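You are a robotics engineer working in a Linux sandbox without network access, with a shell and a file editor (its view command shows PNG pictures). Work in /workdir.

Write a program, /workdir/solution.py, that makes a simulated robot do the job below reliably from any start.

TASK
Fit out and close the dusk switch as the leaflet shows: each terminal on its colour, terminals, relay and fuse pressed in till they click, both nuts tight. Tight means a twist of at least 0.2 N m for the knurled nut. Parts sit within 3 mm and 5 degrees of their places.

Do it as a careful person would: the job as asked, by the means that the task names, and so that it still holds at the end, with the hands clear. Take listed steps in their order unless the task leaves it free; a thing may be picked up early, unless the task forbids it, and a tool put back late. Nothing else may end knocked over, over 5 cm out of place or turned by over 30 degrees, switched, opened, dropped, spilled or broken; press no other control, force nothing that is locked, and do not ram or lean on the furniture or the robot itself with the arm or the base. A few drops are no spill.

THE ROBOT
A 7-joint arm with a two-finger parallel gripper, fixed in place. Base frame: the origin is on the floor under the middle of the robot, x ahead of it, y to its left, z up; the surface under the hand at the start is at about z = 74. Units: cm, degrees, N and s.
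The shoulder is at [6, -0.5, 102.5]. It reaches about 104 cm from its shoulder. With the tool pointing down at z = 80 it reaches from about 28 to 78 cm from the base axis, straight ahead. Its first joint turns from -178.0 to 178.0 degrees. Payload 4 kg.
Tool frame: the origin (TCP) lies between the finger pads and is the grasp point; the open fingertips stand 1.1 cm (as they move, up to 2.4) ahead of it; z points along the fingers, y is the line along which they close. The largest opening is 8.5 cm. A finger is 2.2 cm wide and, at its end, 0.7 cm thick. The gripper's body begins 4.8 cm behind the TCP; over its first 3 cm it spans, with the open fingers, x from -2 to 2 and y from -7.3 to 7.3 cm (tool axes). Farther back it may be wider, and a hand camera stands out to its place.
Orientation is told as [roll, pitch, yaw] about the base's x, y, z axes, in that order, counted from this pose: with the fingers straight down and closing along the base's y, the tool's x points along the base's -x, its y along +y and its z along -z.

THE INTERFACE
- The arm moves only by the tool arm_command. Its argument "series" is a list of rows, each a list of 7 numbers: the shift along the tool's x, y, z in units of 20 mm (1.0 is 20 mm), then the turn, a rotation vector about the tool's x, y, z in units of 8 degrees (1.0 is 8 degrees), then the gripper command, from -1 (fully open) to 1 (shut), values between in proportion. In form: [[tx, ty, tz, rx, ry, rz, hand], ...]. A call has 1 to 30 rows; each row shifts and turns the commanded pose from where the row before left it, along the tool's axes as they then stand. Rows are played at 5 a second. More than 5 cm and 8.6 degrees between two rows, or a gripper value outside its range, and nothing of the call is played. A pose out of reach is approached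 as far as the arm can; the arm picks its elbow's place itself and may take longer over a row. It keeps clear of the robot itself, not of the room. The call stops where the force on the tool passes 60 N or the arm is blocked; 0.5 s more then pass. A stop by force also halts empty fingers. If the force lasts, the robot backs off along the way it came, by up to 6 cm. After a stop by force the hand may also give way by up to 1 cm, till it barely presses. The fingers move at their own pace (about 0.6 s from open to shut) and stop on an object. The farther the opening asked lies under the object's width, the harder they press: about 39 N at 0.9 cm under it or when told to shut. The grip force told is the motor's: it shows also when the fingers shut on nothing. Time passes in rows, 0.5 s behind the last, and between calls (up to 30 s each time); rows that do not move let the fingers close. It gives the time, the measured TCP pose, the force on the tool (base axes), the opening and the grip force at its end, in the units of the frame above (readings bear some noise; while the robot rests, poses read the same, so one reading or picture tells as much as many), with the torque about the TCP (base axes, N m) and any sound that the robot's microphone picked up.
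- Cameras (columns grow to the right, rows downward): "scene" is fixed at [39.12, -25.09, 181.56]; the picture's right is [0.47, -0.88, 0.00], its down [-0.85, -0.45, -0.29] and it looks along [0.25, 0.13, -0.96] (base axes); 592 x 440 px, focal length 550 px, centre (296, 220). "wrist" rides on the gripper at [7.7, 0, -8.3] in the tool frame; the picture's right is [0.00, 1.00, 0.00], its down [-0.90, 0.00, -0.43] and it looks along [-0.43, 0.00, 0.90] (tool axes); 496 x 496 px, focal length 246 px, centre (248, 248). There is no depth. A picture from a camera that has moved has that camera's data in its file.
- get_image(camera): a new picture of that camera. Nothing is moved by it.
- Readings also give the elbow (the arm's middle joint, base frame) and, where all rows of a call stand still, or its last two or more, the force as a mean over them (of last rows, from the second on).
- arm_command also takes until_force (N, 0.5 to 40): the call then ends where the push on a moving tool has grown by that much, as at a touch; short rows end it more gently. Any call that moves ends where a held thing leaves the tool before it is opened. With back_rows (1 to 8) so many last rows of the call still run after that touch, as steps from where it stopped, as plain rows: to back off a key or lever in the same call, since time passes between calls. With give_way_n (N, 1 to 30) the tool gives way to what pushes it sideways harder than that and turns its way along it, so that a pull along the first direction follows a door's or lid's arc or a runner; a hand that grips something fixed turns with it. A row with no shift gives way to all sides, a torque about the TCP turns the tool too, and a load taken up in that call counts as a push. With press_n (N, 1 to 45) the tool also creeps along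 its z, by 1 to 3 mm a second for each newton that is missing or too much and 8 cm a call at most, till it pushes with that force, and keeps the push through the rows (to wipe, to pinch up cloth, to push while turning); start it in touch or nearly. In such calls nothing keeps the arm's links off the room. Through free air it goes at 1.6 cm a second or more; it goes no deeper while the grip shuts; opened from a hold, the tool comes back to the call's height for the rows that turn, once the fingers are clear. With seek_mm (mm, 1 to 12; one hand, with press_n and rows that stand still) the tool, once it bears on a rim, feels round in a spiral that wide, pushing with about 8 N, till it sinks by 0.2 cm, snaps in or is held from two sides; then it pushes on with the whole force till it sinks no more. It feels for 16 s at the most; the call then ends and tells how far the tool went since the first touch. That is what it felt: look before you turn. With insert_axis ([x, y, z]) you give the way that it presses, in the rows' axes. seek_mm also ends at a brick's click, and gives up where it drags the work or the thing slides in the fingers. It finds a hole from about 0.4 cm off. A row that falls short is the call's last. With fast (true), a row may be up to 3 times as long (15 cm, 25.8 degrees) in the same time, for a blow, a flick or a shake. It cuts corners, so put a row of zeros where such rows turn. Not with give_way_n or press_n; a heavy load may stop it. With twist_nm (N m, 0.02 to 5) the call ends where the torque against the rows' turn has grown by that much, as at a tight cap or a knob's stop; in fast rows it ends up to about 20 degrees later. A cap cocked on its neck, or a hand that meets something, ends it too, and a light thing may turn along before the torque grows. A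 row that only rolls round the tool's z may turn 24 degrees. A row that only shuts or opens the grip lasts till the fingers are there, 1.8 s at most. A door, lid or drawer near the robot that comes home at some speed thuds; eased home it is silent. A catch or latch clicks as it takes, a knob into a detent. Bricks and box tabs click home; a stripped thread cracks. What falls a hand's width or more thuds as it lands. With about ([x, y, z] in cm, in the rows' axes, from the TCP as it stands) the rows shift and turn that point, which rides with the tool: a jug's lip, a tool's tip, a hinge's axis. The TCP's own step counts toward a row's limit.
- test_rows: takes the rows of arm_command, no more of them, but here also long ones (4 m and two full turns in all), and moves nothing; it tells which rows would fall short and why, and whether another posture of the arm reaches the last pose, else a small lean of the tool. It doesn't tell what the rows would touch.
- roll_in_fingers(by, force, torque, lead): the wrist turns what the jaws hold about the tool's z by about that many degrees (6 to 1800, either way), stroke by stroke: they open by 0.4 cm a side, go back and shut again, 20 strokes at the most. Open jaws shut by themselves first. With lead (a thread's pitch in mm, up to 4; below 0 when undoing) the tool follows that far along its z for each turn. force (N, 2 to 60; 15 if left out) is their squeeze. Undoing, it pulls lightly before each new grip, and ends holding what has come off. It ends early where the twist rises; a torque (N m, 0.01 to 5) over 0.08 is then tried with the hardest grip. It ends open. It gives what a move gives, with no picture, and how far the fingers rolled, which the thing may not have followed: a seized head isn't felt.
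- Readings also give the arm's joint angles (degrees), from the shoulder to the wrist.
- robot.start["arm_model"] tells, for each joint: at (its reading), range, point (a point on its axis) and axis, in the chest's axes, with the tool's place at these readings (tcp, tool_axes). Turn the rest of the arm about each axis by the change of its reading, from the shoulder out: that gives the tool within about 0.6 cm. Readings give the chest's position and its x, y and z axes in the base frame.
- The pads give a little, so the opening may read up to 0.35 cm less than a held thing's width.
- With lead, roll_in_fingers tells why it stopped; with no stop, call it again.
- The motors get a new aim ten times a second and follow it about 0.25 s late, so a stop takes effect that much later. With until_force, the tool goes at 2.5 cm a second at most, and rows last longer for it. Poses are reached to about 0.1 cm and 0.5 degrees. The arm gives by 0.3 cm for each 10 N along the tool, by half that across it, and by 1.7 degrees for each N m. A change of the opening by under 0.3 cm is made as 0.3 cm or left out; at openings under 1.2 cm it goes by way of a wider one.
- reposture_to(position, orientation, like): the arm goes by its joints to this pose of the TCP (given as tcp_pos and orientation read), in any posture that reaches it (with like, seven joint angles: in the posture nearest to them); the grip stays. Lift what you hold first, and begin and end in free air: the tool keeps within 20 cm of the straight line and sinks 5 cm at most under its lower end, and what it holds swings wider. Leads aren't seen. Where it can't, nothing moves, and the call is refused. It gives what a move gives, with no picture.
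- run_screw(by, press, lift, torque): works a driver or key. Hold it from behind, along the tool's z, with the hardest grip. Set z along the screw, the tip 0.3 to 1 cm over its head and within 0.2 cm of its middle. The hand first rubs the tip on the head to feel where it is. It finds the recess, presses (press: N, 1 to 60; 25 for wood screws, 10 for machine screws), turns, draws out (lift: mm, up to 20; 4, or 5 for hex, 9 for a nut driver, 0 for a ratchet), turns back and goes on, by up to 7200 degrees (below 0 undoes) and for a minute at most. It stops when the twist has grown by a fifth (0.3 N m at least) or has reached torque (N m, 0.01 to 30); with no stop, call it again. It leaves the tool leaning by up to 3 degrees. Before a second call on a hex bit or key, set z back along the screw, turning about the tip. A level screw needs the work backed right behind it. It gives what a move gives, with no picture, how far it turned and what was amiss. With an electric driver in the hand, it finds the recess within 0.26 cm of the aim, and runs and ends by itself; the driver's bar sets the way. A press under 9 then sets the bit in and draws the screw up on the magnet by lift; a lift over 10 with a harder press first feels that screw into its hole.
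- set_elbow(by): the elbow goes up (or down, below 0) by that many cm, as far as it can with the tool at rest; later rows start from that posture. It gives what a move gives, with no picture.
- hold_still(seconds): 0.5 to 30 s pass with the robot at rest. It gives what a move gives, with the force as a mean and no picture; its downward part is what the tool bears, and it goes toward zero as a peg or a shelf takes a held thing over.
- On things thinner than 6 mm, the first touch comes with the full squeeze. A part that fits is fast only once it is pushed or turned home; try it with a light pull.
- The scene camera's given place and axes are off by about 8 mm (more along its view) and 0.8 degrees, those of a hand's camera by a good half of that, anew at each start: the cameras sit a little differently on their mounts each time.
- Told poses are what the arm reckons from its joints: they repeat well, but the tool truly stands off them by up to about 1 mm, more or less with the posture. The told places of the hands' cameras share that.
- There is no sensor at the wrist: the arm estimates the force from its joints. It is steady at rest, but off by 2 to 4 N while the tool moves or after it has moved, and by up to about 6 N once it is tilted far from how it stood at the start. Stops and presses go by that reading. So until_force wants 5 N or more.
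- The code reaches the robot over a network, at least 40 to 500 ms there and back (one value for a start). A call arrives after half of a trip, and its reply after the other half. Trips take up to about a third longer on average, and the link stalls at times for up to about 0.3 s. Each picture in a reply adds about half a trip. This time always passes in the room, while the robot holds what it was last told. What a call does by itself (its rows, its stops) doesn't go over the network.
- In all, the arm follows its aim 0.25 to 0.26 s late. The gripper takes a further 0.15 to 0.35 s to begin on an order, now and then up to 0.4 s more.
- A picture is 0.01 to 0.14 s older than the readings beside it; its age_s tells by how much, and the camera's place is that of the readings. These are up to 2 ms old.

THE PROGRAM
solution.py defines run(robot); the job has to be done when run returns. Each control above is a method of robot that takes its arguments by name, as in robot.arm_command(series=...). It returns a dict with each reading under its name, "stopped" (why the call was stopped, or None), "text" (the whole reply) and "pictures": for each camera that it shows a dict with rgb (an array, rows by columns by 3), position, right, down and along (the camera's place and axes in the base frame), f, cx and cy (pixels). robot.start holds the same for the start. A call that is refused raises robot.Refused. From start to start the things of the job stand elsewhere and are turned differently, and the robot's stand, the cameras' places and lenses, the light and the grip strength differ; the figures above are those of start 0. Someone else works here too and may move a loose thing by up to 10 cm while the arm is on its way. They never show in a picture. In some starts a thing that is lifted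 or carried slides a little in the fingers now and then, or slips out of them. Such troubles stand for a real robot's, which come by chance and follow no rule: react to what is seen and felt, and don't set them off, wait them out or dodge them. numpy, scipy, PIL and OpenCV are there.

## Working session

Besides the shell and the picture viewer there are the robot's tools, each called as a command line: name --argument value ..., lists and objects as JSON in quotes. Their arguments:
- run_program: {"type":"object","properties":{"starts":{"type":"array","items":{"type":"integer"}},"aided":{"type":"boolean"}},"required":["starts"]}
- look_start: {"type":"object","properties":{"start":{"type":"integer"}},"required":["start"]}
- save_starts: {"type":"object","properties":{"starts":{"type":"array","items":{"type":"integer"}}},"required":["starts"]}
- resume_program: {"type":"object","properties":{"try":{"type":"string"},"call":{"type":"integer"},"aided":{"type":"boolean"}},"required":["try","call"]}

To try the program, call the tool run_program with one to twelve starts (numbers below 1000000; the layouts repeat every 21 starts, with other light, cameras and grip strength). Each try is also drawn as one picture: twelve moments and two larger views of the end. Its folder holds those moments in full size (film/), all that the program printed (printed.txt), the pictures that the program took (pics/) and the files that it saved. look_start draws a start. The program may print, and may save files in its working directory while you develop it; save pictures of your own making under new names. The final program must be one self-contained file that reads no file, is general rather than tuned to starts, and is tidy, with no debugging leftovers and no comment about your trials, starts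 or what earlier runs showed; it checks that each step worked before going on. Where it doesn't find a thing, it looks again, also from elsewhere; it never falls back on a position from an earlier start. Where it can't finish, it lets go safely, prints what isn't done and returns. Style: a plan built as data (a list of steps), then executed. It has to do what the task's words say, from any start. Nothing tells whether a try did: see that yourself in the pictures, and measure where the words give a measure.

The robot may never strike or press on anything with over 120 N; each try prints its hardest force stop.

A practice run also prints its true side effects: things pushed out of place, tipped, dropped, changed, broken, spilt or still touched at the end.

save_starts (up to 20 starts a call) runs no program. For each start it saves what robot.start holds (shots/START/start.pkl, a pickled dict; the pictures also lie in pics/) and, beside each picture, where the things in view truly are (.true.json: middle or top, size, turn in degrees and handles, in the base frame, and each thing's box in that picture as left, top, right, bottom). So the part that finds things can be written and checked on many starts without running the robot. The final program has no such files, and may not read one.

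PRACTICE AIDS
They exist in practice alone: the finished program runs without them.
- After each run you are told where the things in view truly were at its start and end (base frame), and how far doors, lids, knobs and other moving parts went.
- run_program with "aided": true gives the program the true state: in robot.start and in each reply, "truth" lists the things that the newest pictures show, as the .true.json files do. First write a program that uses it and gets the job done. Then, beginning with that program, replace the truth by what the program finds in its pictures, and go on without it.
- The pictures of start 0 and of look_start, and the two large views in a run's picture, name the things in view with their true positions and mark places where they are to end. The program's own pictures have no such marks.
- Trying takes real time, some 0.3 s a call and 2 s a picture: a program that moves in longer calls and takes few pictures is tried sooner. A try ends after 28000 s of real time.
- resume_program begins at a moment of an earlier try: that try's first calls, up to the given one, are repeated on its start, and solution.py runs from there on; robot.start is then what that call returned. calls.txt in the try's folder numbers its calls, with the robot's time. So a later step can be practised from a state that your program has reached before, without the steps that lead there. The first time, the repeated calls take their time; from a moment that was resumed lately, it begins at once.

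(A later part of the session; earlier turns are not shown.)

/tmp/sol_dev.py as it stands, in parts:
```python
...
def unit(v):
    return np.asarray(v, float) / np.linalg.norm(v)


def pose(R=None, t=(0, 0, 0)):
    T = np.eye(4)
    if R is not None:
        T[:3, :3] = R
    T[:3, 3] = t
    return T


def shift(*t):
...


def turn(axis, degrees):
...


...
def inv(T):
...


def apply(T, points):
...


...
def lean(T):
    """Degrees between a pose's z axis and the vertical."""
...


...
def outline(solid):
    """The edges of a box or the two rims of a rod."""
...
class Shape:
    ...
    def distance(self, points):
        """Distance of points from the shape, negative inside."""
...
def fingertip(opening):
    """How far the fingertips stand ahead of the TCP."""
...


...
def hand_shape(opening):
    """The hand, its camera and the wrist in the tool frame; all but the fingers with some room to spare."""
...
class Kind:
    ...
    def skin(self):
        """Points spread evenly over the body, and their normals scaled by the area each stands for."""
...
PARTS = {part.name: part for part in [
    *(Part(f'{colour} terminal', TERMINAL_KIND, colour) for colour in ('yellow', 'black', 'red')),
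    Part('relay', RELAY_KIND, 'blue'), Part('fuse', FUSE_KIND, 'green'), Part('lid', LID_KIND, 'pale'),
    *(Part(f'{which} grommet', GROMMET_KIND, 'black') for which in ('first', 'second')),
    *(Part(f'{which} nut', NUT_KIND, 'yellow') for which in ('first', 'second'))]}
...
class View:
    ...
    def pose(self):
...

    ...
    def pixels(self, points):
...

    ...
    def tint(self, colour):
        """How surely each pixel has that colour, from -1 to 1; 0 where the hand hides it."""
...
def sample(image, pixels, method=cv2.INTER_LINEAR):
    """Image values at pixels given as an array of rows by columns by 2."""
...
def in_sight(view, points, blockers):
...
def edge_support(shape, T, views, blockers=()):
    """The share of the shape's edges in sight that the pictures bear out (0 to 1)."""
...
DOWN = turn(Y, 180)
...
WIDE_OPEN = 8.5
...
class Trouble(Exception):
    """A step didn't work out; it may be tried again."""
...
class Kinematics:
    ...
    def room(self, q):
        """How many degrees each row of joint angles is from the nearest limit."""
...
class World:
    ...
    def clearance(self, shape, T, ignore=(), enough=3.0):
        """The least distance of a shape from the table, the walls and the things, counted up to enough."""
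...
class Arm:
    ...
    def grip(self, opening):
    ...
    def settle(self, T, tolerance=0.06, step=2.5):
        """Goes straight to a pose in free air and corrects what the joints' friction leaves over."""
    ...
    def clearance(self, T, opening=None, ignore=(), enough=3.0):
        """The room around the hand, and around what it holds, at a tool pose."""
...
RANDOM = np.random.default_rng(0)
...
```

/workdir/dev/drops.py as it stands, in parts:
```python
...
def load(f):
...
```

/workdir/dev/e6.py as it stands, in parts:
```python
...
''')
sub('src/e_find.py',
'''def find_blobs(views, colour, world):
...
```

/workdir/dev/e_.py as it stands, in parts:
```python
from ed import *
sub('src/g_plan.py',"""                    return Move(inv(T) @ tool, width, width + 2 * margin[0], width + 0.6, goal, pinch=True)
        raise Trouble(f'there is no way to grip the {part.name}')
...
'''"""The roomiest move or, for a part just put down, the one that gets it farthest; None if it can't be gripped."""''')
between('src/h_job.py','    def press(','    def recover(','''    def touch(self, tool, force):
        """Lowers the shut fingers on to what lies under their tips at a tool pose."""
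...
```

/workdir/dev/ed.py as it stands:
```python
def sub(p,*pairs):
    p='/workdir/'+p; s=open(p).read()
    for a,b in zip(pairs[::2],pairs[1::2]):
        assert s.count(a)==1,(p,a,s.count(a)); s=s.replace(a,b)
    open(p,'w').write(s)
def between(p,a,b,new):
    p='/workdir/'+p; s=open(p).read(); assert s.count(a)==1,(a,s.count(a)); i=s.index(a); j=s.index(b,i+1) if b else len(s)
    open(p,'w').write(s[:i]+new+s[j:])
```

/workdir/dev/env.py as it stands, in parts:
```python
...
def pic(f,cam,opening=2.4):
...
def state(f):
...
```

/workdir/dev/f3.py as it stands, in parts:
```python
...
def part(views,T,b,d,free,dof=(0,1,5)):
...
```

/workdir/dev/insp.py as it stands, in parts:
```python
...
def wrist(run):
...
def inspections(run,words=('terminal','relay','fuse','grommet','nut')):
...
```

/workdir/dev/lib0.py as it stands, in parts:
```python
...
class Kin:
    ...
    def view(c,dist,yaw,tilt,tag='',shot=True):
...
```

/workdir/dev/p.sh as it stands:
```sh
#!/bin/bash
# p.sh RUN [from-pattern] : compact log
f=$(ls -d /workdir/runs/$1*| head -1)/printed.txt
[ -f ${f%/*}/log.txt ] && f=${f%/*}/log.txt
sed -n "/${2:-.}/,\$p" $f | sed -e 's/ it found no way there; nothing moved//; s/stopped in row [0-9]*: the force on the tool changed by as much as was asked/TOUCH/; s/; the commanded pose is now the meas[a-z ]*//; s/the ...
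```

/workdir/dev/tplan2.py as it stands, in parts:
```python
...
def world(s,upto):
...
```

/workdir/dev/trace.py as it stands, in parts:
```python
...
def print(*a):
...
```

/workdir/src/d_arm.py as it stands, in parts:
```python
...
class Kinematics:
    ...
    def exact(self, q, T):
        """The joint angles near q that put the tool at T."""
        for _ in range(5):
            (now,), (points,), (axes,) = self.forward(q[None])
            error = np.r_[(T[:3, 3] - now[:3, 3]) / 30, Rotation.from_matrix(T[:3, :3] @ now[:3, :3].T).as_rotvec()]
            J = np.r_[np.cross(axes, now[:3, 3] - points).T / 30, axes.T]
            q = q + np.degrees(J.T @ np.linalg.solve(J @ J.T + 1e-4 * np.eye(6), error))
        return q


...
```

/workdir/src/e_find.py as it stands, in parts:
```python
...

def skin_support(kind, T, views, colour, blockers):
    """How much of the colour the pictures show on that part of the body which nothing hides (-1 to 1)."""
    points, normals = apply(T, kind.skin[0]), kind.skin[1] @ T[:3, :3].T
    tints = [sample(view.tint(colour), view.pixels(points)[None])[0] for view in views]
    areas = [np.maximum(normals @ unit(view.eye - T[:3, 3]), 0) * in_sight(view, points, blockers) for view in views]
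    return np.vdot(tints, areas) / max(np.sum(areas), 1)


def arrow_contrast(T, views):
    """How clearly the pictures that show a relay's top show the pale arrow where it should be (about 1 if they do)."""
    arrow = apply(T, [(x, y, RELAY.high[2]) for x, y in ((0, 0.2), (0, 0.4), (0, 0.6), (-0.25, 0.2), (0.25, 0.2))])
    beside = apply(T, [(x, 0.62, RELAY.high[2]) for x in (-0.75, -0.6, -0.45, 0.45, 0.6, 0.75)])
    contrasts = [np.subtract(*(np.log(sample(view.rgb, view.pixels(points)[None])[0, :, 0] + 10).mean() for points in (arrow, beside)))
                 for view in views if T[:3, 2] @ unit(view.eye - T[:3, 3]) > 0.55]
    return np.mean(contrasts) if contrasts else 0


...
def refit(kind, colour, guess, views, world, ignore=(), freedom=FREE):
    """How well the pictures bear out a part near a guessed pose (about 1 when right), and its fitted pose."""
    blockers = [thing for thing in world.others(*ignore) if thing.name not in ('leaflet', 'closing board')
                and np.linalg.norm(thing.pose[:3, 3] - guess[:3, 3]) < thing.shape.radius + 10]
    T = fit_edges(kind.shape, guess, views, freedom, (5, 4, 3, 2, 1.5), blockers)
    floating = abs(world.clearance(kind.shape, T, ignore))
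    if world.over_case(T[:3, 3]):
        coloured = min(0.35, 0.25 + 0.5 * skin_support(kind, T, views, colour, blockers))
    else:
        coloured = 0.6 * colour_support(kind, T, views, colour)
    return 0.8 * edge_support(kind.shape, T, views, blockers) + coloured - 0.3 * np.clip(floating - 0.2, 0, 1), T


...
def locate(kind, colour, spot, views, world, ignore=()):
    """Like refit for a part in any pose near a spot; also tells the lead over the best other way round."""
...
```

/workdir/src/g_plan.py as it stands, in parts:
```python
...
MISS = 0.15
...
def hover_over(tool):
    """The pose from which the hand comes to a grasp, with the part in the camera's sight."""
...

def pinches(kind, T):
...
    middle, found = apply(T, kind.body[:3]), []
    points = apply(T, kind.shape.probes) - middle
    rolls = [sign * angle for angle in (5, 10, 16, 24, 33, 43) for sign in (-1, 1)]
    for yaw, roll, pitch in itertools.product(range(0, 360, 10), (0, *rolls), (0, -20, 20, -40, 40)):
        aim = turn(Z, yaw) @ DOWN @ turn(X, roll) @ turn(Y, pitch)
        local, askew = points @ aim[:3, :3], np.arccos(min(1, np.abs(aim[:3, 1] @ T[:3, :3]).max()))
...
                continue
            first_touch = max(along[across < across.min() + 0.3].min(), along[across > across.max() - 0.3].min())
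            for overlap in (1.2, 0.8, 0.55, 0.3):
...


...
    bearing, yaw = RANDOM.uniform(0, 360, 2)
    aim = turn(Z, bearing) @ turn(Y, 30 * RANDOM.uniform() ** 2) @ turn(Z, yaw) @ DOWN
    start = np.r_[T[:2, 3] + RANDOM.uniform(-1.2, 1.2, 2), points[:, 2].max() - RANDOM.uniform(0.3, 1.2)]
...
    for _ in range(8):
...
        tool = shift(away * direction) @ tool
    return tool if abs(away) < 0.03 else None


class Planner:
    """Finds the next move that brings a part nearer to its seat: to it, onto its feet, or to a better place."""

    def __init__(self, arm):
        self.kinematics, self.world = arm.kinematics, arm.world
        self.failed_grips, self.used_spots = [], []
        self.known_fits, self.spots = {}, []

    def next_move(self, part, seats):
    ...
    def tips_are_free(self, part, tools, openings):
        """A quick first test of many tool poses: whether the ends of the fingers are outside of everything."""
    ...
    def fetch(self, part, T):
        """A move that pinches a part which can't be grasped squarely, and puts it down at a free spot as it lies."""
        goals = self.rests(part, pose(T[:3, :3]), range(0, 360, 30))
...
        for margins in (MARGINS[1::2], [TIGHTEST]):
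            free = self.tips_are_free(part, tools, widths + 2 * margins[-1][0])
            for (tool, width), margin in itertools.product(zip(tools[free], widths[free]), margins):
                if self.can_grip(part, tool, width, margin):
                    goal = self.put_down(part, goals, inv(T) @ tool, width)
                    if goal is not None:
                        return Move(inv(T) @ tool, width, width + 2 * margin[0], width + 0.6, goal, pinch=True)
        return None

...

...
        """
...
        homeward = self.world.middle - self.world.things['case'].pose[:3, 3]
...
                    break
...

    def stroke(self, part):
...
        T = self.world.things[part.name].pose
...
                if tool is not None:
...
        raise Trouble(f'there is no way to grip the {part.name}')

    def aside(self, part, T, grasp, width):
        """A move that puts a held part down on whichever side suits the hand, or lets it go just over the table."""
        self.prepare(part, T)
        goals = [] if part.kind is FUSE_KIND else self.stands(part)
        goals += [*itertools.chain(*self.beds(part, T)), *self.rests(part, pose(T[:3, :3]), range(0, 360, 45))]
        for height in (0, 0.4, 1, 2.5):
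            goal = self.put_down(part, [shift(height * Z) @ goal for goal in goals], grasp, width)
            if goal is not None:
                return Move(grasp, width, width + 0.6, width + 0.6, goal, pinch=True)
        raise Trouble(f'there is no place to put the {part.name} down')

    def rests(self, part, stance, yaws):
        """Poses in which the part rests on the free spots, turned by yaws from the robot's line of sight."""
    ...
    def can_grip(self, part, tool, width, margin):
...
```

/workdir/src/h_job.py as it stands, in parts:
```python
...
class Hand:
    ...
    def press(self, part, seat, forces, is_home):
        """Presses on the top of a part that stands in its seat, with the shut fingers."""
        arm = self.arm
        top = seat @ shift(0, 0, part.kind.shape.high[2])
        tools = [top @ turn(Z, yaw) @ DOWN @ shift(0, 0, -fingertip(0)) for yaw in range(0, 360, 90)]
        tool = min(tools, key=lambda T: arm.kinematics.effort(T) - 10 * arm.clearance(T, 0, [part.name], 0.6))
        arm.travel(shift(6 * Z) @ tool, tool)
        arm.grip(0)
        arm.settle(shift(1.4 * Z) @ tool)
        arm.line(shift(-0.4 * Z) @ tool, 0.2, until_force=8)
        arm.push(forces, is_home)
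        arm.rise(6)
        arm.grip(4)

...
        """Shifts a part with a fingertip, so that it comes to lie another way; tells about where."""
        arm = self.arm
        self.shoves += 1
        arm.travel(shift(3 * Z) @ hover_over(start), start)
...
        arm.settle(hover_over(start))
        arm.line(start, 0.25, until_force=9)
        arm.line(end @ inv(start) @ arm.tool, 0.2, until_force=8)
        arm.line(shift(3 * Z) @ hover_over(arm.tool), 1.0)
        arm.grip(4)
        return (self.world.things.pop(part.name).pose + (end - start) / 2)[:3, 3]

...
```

```bash
cd /workdir/dev; cat > e1.py <<'E'
from ed import *
between('src/g_plan.py','def pinches(kind, T):','class Planner:','''def pinches(kind, T):
    """Tool poses that close on a part from any side, and their widths; the squarest and deepest first."""
    middle, found = apply(T, kind.body[:3]), []
    points = apply(T, kind.shape.probes) - middle
    rolls = [sign * angle for angle in (5, 10, 16, 24, 33, 43) for sign in (-1, 1)]
    for yaw, roll, pitch in itertools.product(range(0, 360, 10), (0, *rolls), (0, -20, 20, -40, 40)):
        aim = turn(Z, yaw) @ DOWN @ turn(X, roll) @ turn(Y, pitch)
        local, askew = points @ aim[:3, :3], np.arccos(min(1, np.abs(aim[:3, 1] @ T[:3, :3]).max()))
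        for side, reach in itertools.product((0, -0.6, 0.6, -1.2, 1.2), (np.inf, 0.7, 0.45)):
            near = np.abs(local[:, 0] - side) < 1.3
            near &= local[:, 2] < local[near, 2].min() + reach
            width = np.ptp(local[near, 1])
            across, along = local[near & (np.abs(local[:, 0] - side) < 1.0), 1:].T
            if not len(across) or not max(0.7, width - 0.2) < np.ptp(across) < WIDE_OPEN - 1.2:
                continue
            first_touch = max(along[across < across.min() + 0.3].min(), along[across > across.max() - 0.3].min())
            for overlap in (1.2, 0.8, 0.55, 0.3):
                if first_touch + overlap < local[near, 2].min() + reach - 0.1:
                    tool = aim @ shift(side, (across.min() + across.max()) / 2, first_touch + overlap - fingertip(width))
                    cost = 3 * askew - 0.6 * overlap + abs(pitch) / 100 + 0.4 * abs(side) + 0.5 * (reach < np.inf)
                    found.append((cost, shift(middle) @ tool, width))
    _, tools, widths = zip(*sorted(found, key=itemgetter(0)))
    return np.array(tools), np.array(widths)


def touch_at_random(kind, T, direction, opening):
    """A tool pose in which a fingertip, coming from above or from a side, just misses a part's body; or None."""
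    points = apply(T, np.r_[kind.skin[0], outline(kind.body)[:, 0]])
    bearing, yaw = RANDOM.uniform(0, 360, 2)
    aim = turn(Z, bearing) @ turn(Y, 30 * RANDOM.uniform() ** 2) @ turn(Z, yaw) @ DOWN
    start = np.r_[T[:2, 3] + RANDOM.uniform(-1.2, 1.2, 2), points[:, 2].max() - RANDOM.uniform(0.3, 1.2)]
    tool = shift(start - 4 * direction) @ aim @ shift(0, -opening / 2 - 0.3, -fingertip(opening))
    for _ in range(8):
        away = hand_shape(opening).distance(apply(inv(tool), points)).min() - MISS
        tool = shift(away * direction) @ tool
    return tool if abs(away) < 0.03 else None


''')
sub('src/g_plan.py','''        tools, widths = map(np.array, zip(*pinches(part.kind, T)))
''','''        tools, widths = pinches(part.kind, T)
''')
between('src/g_plan.py','    def stroke(self, part):','    def aside(self','''    def ways_to_room(self, part):
        """Level shifts of a part, the most promising first: those after which more pinches are free.

        Ways on which it has to ride up or tip count less, as it may stick and take the case along; for that
        event, ways that would bring the case back to where it stood count more.
        """
        T, ranked = self.world.things[part.name].pose, []
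        tools, widths = (every[::8] for every in pinches(part.kind, T))
        homeward = self.world.middle - self.world.things['case'].pose[:3, 3]
        for length, bearing in itertools.product((0.7, 1.3, 2), range(0, 360, 15)):
            way = apply(turn(Z, bearing), length * X)
            for rise in (0, length / 2, length):
                if all(self.world.clearance(part.kind.shape, shift(k * way + (0.2 + k * rise) * Z) @ T, [part.name]) > -0.05
                       for k in (0.25, 0.5, 1)):
                    freed = self.tips_are_free(part, shift(way + rise * Z) @ tools, widths + 0.6).sum()
                    ranked.append((np.log(1 + freed) - 2 * rise + 0.3 * way @ homeward + 0.6 * RANDOM.normal(), way))
                    break
        return [way for _, way in sorted(ranked, key=itemgetter(0), reverse=True)]

    def stroke(self, part):
        """An opening and two tool poses between which a fingertip pushes or drags a part to where it has more room."""
        T = self.world.things[part.name].pose
        for way in self.ways_to_room(part):
            for direction, _, opening in itertools.product((unit(way), -Z), range(100), (0.0, 3.0, 5.5, 8.0)):
                tool = touch_at_random(part.kind, T, direction, opening)
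                if tool is not None:
                    start, stride = shift(2 * MISS * direction * Z) @ tool, way + MISS * direction * (1, 1, 0)
                    if all(self.can_grip(part, shift(k * stride) @ start, opening, (0, 0.08)) for k in (0, 1, 0.5)):
                        return opening, start, shift(stride) @ start
        raise Trouble(f'there is no way to grip the {part.name}')

''')
sub('src/h_job.py','''    def shove(self, part, start, end):
        """Shifts a part with the shut fingertips, so''','''    def shove(self, part, opening, start, end):
        """Shifts a part with a fingertip, so''','''        arm.grip(0)
        arm.settle(hover_over(start))''','''        arm.grip(opening)
        arm.settle(hover_over(start))''')
E
python3 e1.py; sed -i 's/try: a_,b_=pl.stroke(p)/try: o,a_,b_=pl.stroke(p)/; s/apply(C@a_,fingertip(0)\*Z)/o,apply(C@a_,[0,o\/2+.3,fingertip(o)])/; s/range(5)/range(4)/' tstroke.py; timeout 570 python3 tstroke.py
```

```text
51 ['black terminal', 'red terminal', 'yellow terminal', 'relay']
 clear 0.008316920898931768
  grip 1.0879029970603276 1.4879029970603277 closing [ 0.84 -0.06  0.54] 33.000000000000355 tip [ 4.38 -1.64  3.69]
  fetch 3s
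  at [ 5.23 -1.7   2.92] tip 8.0 [ 5.71 -1.33  3.77] lean 5 way [-0.79 -0.3   0.  ] 4s
  at [ 5.23 -1.7   2.92] tip 5.5 [ 6.08 -1.59  3.34] lean 0 way [-1.12  0.92  0.  ] 4s
  at [ 5.23 -1.7   2.92] tip 5.5 [ 5.75 -0.78  3.87] lean 2 way [-2.14 -0.22  0.  ] 4s
  at [ 5.23 -1.7   2.92] tip 5.5 [ 5.96 -1.8   3.46] lean 4 way [-0.84  0.14  0.  ] 4s
51 ['black terminal', 'red terminal', 'yellow terminal', 'relay']
 clear 0.008316920898926883
  grip 1.103506620820332 1.5035066208203318 closing [-0.83 -0.08 -0.54] 33.000000000000355 tip [ 4.37 -1.09  3.7 ]
  fetch 3s
  at [ 5.23 -1.    2.92] tip 5.5 [5.59 1.16 3.9 ] lean 25 way [-0.14 -0.84  0.  ] 6s
  at [ 5.23 -1.    2.92] tip 0.0 [ 5.98 -0.82  3.88] lean 6 way [-1.36 -0.51  0.  ] 5s
  at [ 5.23 -1.    2.92] tip 5.5 [5.56 0.13 3.9 ] lean 8 way [-0.14 -0.84  0.  ] 6s
  at [ 5.23 -1.    2.92] tip 8.0 [ 5.74 -0.66  3.78] lean 22 way [-1.44 -0.15  0.  ] 6s
19 ['black terminal', 'red terminal', 'yellow terminal', 'relay', 'fuse', 'first grommet']
 clear -4.374278717023117e-14
  fetch 7s
  at [-5.75 -0.1   2.58] tip 5.5 [-6.03 -2.55  3.03] lean 0 way [-0.01  1.45  0.  ] 6s
  at [-5.75 -0.1   2.58] tip 5.5 [-7.64 -0.15  3.21] lean 3 way [0.82 0.23 0.  ] 6s
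  at [-5.75 -0.1   2.58] tip 5.5 [-6.31 -0.11  3.43] lean 4 way [ 0.68 -0.18  0.  ] 8s
  at [-5.75 -0.1   2.58] tip 5.5 [-5.66  2.33  3.09] lean 17 way [ 0.01 -0.85  0.  ] 6s
19 ['black terminal', 'red terminal', 'yellow terminal', 'relay', 'fuse', 'first grommet']
 clear -4.3520742565306136e-14
  grip 2.0258659004490145 2.4258659004490144 closing [0.81 0.58 0.09] 5.000000000005028 tip [-6.27  1.47  3.2 ]
  fetch 5s
  at [-5.8   0.33  2.58] tip 3.0 [-5.73 -2.22  2.53] lean 10 way [-0.02  2.15  0.  ] 6s
  at [-5.8   0.33  2.58] tip 3.0 [-5.82  2.82  3.15] lean 9 way [ 0.23 -0.82  0.  ] 6s
  at [-5.8   0.33  2.58] tip 8.0 [-5.82 -2.15  3.01] lean 1 way [-0.02  2.15  0.  ] 6s
  at [-5.8   0.33  2.58] tip 5.5 [-5.93 -2.16  2.58] lean 0 way [-0.01  0.85  0.  ] 6s
```

```bash
cd /workdir/dev; cat > e1.py <<'E'
from ed import *
between('src/e_find.py','def skin_support(','def arrow_contrast','''def areas_in_sight(kind, T, views, blockers):
    """For each picture and each point of the body's skin, how much area is to be seen there."""
    points, normals = apply(T, kind.skin[0]), kind.skin[1] @ T[:3, :3].T
    return np.array([np.maximum(normals @ unit(view.eye - T[:3, 3]), 0) * in_sight(view, points, blockers) for view in views])


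def skin_support(kind, T, views, colour, blockers):
    """How much of the colour the pictures show on that part of the body which nothing hides (-1 to 1)."""
    tints = [sample(view.tint(colour), view.pixels(apply(T, kind.skin[0]))[None])[0] for view in views]
    areas = areas_in_sight(kind, T, views, blockers)
    return np.vdot(tints, areas) / max(areas.sum(), 1)


''')
sub('src/e_find.py','''    return 0.8 * edge_support(kind.shape, T, views, blockers) + coloured - 0.3 * np.clip(floating - 0.2, 0, 1), T
''','''    shown = (areas_in_sight(kind, T, views, blockers).sum(1) / (areas_in_sight(kind, T, views, ()).sum(1) + 0.1)).max()
    doubt = 0.3 * np.clip(floating - 0.2, 0, 1) + max(0.5 - shown, 0)
    return 0.8 * edge_support(kind.shape, T, views, blockers) + coloured - doubt, T
''')
sub('src/g_plan.py','''        goals = self.rests(part, pose(T[:3, :3]), range(0, 360, 30))
        tools''','''        if len(self.failed_grips) > 2:
            return None
        goals = self.rests(part, pose(T[:3, :3]), range(0, 360, 30))
        tools''','''        T = self.world.things[part.name].pose
        for way in self.ways_to_room(part):''','''        T = self.world.things[part.name].pose
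        self.failed_grips.clear()
        for way in self.ways_to_room(part):''')
E
python3 e1.py; cat > tfalse.py <<'E'
from insp import *
def views_between(run,a,b,cam,opening=4.0):
    F,P=wrist(run); G=[int(l.split()[0]) for l in open(run+'/calls.txt') if l.split()[-1]=='get_image']
    return [pic(f,cam,opening) for f,g in zip(F[1:],G) if a<g<=b]
if __name__=='__main__':
  for run,stn,name,jobs in (('19',980,'second grommet',[(1640,1649,(59.2,-68,76.5)),(1649,1663,(62.67,-69.34,74.93)),(1674,1689,(63.09,-68.15,75.02)),(1098,1115,(59.6,-26.4,77.2)),(1138,1161,(61.13,-27.17,76.52))]),):
    run=f'/workdir/runs/026_start{run}'; st,cam,w=state(f'{run}/state_{stn}.pkl'); w.things.pop(name); p=PARTS[name]
    for a,b,spot in jobs:
        V=views_between(run,a,b,cam)[-6:]; t=time.time(); m,T,lead=locate(p.kind,p.colour,np.array(spot),V,w)
        print(a,len(V),'%.2f'%m,T[:3,3],'%.0f'%lean(T),'%.0fs'%(time.time()-t),flush=True)
  d=[]
  for run in sorted(glob.glob('/workdir/runs/026_start*'))[:6]:
    for tag,part,T,views,w,tilt,merit in inspections(run): d.append(merit)
  print(len(d),np.percentile(d,[0,5,25,50]))
E
timeout 570 python3 tfalse.py
```

```text
1640 3 0.35 [ 61.66 -67.38  77.06] 67 1s
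1649 4 0.13 [ 62.99 -68.35  74.19] 91 0s
1674 4 0.39 [ 62.58 -68.36  74.95] 91 1s
1098 5 0.90 [ 60.58 -26.9   76.59] 0 11s
1138 4 0.88 [ 60.6  -26.85  76.57] 0 14s
96 [0.84 0.96 1.06 1.12]
```

```bash
cd /workdir; W=170 dev/p.sh 026_start52 "DROP first grommet" | head -40; W=170 dev/p.sh 026_start11 | grep -E "plan fuse|sight fuse|== " | head -30; python3 - <<'E'
import pickle,glob,numpy as np
for f in sorted(glob.glob('/workdir/runs/026_start11/state_*.pkl'),key=lambda f:int(f.split('_')[-1][:-4])):
    T=pickle.load(open(f,'rb'))['world'].get('electrics board'); print(f[-14:],T[:2,3].round(1),np.degrees(np.arctan2(T[1,0],T[0,0])).round())
E
```

```text
DROP first grommet
Trouble: DROP first grommet
#1138 round: case support 0.77 [0.04 0.49] missing ['first grommet']
#1157 identify black [60. -11.6 76.5] first grommet lean0 true[-0.01 -0.06 -0.1] tilt0
#1177 identify black [59.81 -11.64 76.1] no
#1177 inspect first grommet GONE from [59.81 -11.64 76.1]
Trouble: the first grommet isn't where it was
#1191 round: case support 0.81 [0.04 0.28] missing ['first grommet']
#1210 identify black [60. -11.6 76.5] no
#1219 identify black [26.8 -27.6 74.9] no
#1228 identify black [25.2 -25.2 74.9] no
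#1247 identify black [59.6 -11.6 77.2] first grommet lean0 true[-0.01 -0.04 -0.09] tilt0
#1265 identify black [59.81 -11.66 76.09] no
#1265 inspect first grommet GONE from [59.81 -11.66 76.09]
Trouble: the first grommet isn't where it was
#1279 round: case support 0.75 [0.02 0.53] missing ['first grommet']
#1298 identify black [60. -11.2 76.5] first grommet lean0 true[0. -0.05 -0.08] tilt0
#1318 identify black [59.8 -11.65 76.08] first grommet lean6 true[0.08 -0.01 -0.15] tilt0
#1318 inspect first grommet m0.81/6 d[-0.08 -0.05 0.06] lean6.0 incase[8. 0. 2.07] yaw-179.8 true[0.08 -0.01 -0.15] tilt0
plan first grommet at[59.72 -11.69 76.15] lean6 w2.4/3.6/3.6 tilt 1>5 goal[36. -25.22 74.98] lean0 1s
#1331 sight first grommet d[0. 0. -0.] ry0.1 e0.79 true[0.06 0. -0.09] tilt0/2
#1336 sight first grommet d[-0.01 -0. 0.] ry0.2 e0.76 true[-0.01 0.06 -0.09] tilt1/0
 #1341 arm_ {'until_force': 7} [35.98 -24.72 76.84] F [1. -1. 0.] w 2.29 TOUCH
#1349 inspect first grommet m1.03/2 d[0.04 0.09 -0.03] lean0.0 true[0.02 0.03 -0.08] tilt0
plan first grommet at[35.98 -25.13 75.08] lean0 w1.3/2.5/1.9 tilt 0>0 goal[58.54 -11.9 77.05] lean0 FINAL 1s
#1360 sight first grommet d[-0.04 -0.01 0.] ry-0.2 e0.67 true[0.08 -0.03 -0.08] tilt0/0
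#1364 sight first grommet d[-0.04 -0.01 -0.] ry-0.1 e0.60 true[-0.02 -0.04 -0.11] tilt0/0 host d[0.04 0.01 -0.02] -0.0 e0.85
#1367 sight first grommet d[0.02 0.01 0.] ry-0.0 e0.64 true[-0. -0.02 -0.1] tilt0/0 host d[-0.04 -0. -0.] -0.1 e0.85
#1371 sight first grommet d[0.01 0.01 0.] ry-0.1 e0.58 true[0.05 0.03 -0.06] tilt0/0 host d[-0.02 -0.03 -0.] 0.0 e0.80
 goal tool [58.51 -11.97 78.82]
 #1373 arm_ {'until_force': 8} [58.52 -11.95 78.89] F [1. -2. 2.] w 1.25 
 #1374 arm_ [58.52 -11.95 78.89] F [1. -2. 2.] w 1.91 
 #1375 arm_ [58.44 -11.93 84.43] F [1. -2. -1.] w 1.91 
#1382 inspect first grommet m0.94/2 d[-0.03 -0. 0.04] lean0.0 incase[6.78 0.02 3.02] yaw180.0 true[0.01 0.01 -0.14] tilt0
== first grommet #1382 clock 3536 cpu 566
#1403 inspect second grommet m1.03/2 d[0.02 0. -0.07] lean0.0 true[0.01 -0.04 -0.03] tilt0
plan second grommet at[52.49 -46.86 75.93] lean0 w1.3/2.5/1.7 tilt 0>0 goal[45.12 -14.24 77.1] lean0 FINAL 1s
#1416 sight second grommet d[-0.09 0.01 -0.] ry-0.2 e0.76 true[0.03 -0.04 -0.01] tilt1/0
 #1419 arm_ [43.38 -14.2 87.68] F [0. -2. -1.] w 2.73 heard: thud
DROP second grommet
== survey #123 clock 274 cpu 30
== blackT #276 clock 612 cpu 53
== redT #404 clock 821 cpu 59
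== yellowT #495 clock 996 cpu 63
== relay #732 clock 1455 cpu 87
plan fuse at[44.89 1.66 75.39] lean90 w2.9/4.1/4.1 tilt 60>30 goal[60.25 11.02 77.08] lean0 1s
#765 sight fuse d[-0.01 0. 0.] ry-0.7 e0.85 true[-0.04 0.01 0.03] tilt90/89
#769 sight fuse d[-0.03 -0.02 -0.] ry-0.3 e0.91 true[0.01 0.07 -0.01] tilt1/1 host d[-0.01 -0.03 0.02] -0.0 e0.88
#772 sight fuse d[0.01 0. 0.] ry-0.3 e0.93 true[0.01 0.1 -0.07] tilt1/0 host d[-0.01 0. 0.] 0.0 e0.88
#778 sight fuse d[0.02 0.01 0.] ry0.2 e0.94 true[0.07 0.11 -0.05] tilt1/0 host d[0.01 0.01 0.01] -0.0 e0.88
plan fuse at[60.31 11.07 77.12] lean0 w2.9/4.1/4.1 tilt 0>0 goal[59.21 -11.54 77.91] lean0 FINAL 1s
#808 sight fuse d[-0.03 -0. -0.] ry-0.6 e0.91 true[0.05 0.09 -0.01] tilt0/1
plan fuse at[69.7 8.69 75.42] lean90 w2.9/4.1/4.1 tilt 60>30 goal[60.27 11.03 77.11] lean0 1s
#854 sight fuse d[0.01 -0.01 0.] ry-3.6 e0.91 true[0.05 0.1 -0.07] tilt90/86
#858 sight fuse d[-0.01 -0. -0.] ry1.7 e0.92 true[0.02 0.08 -0.02] tilt4/2 host d[-0.02 0.02 -0.] 0.0 e0.89
#861 sight fuse d[-0.02 0. 0.] ry0.5 e0.92 true[0.06 0.07 -0.04] tilt2/0 host d[-0. 0. 0.02] 0.0 e0.87
#867 sight fuse d[0.03 -0.01 0.] ry0.2 e0.93 true[0.04 0.08 -0.01] tilt1/0 host d[-0. -0. -0.] 0.0 e0.84
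plan fuse at[60.27 11.05 77.07] lean0 w2.9/4.1/4.1 tilt 0>0 goal[59.21 -11.54 77.91] lean0 FINAL 1s
#893 sight fuse d[-0. 0.01 0.] ry-0.7 e0.86 true[-0.03 0.04 0.01] tilt0/1
#897 sight fuse d[-0.09 0.01 -0.] ry0.7 e0.81 true[0.07 0.03 0.07] tilt1/1 host d[-0.01 0.01 -0.02] 0.0 e0.91
#900 sight fuse d[-0. -0.01 -0.] ry0.4 e0.90 true[0.11 0.04 0.01] tilt0/0 host d[-0. 0.03 -0.03] -0.0 e0.87
#906 sight fuse d[-0.01 -0.01 -0.] ry-0.4 e0.85 true[0.07 0.04 0.01] tilt0/0 host d[-0. -0.01 0.] 0.1 e0.88
#912 sight fuse d[0.04 0.01 0.] ry0.2 e0.88 true[0.08 0.05 0.02] tilt0/0 host d[-0.02 -0.02 -0.01] -0.1 e0.86
#918 sight fuse d[-0. -0.01 -0.] ry-0.0 e0.91 true[0.08 0.07 0.] tilt0/0 host d[0.02 0.03 -0.] 0.0 e0.85
== fuse #929 clock 1793 cpu 97
== first grommet #1000 clock 1911 cpu 101
== second grommet #1083 clock 2063 cpu 106
== lid #1223 clock 2310 cpu 122
== first nut #1367 clock 2800 cpu 129
== second nut #1511 clock 3254 cpu 138
/state_123.pkl [54.2 13.9] -74.0
/state_276.pkl [54.2 13.9] -74.0
/state_404.pkl [54.2 13.9] -74.0
/state_495.pkl [54.2 13.9] -74.0
/state_732.pkl [54.2 13.9] -74.0
/state_929.pkl [54.2 14. ] -74.0
state_1000.pkl [54.2 14. ] -74.0
state_1083.pkl [54.2 14. ] -74.0
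state_1223.pkl [54.2 14. ] -74.0
state_1367.pkl [54.2 14. ] -74.0
state_1511.pkl [54.2 14. ] -74.0
```

```bash
cd /workdir; ls; ls src dev; wc -l src/*; grep -n "over_case" -r src
```

```text
dev
pics
runs
shots
solution.py
src
start0
dev:
big.pkl
build.py
cal.pkl
cal.py
case.pkl
dimfit.py
dims.py
dims2.py
dims3.py
drops.py
e1.py
e2.py
e3.py
e4.py
e5.py
e6.py
e_.py
ed.py
env.py
f2.py
f3.py
f4.py
fake.py
fitcase.py
ins.py
insp.py
lib0.py
loc.pkl
m_tmp.py
mont.py
near.py
ortho.py
p.sh
prof.py
show.py
st.py
surv.py
t1.py
t19.py
t2.py
t42.py
t45.py
t_.py
tbig.py
tblob.py
tboard.py
tcal.py
tcal2.py
tcal3.py
tface.py
tfalse.py
tflip.py
tgrom.py
tlid.py
tlid2.py
tlid3.py
tloc.py
tmap.py
tnut.py
tpinch.py
tpinch2.py
tplan.py
tplan2.py
trace.py
tround.py
troute.py
tseat.py
tsight.py
tsight2.py
tstroke.py
ttab.py
x1.py
x2.py
x_collect.py
xdrop.py

src:
00_head.py
a_geom.py
b_shapes.py
b_zkinds.py
c_vision.py
d_arm.py
e_find.py
f_scout.py
g_plan.py
h_job.py
i_run.py
    12 src/00_head.py
   173 src/a_geom.py
   108 src/b_shapes.py
   102 src/b_zkinds.py
   187 src/c_vision.py
   368 src/d_arm.py
   313 src/e_find.py
   237 src/f_scout.py
   283 src/g_plan.py
   218 src/h_job.py
   141 src/i_run.py
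  2142 total
src/e_find.py:248:    if world.over_case(T[:3, 3]):
src/e_find.py:259:    if world.over_case(T[:3, 3]):
src/f_scout.py:150:                if merit > (0.72 if kind is LID_KIND or self.world.over_case(middle) else 0.85) and kind.same(T, guess, 1, 15):
src/f_scout.py:154:                    if self.world.over_case(middle):
src/d_arm.py:147:    def over_case(self, point):
src/h_job.py:50:        elif move.pinch and part.kind not in (LID_KIND, NUT_KIND) and self.world.over_case(tool[:3, 3]):
```

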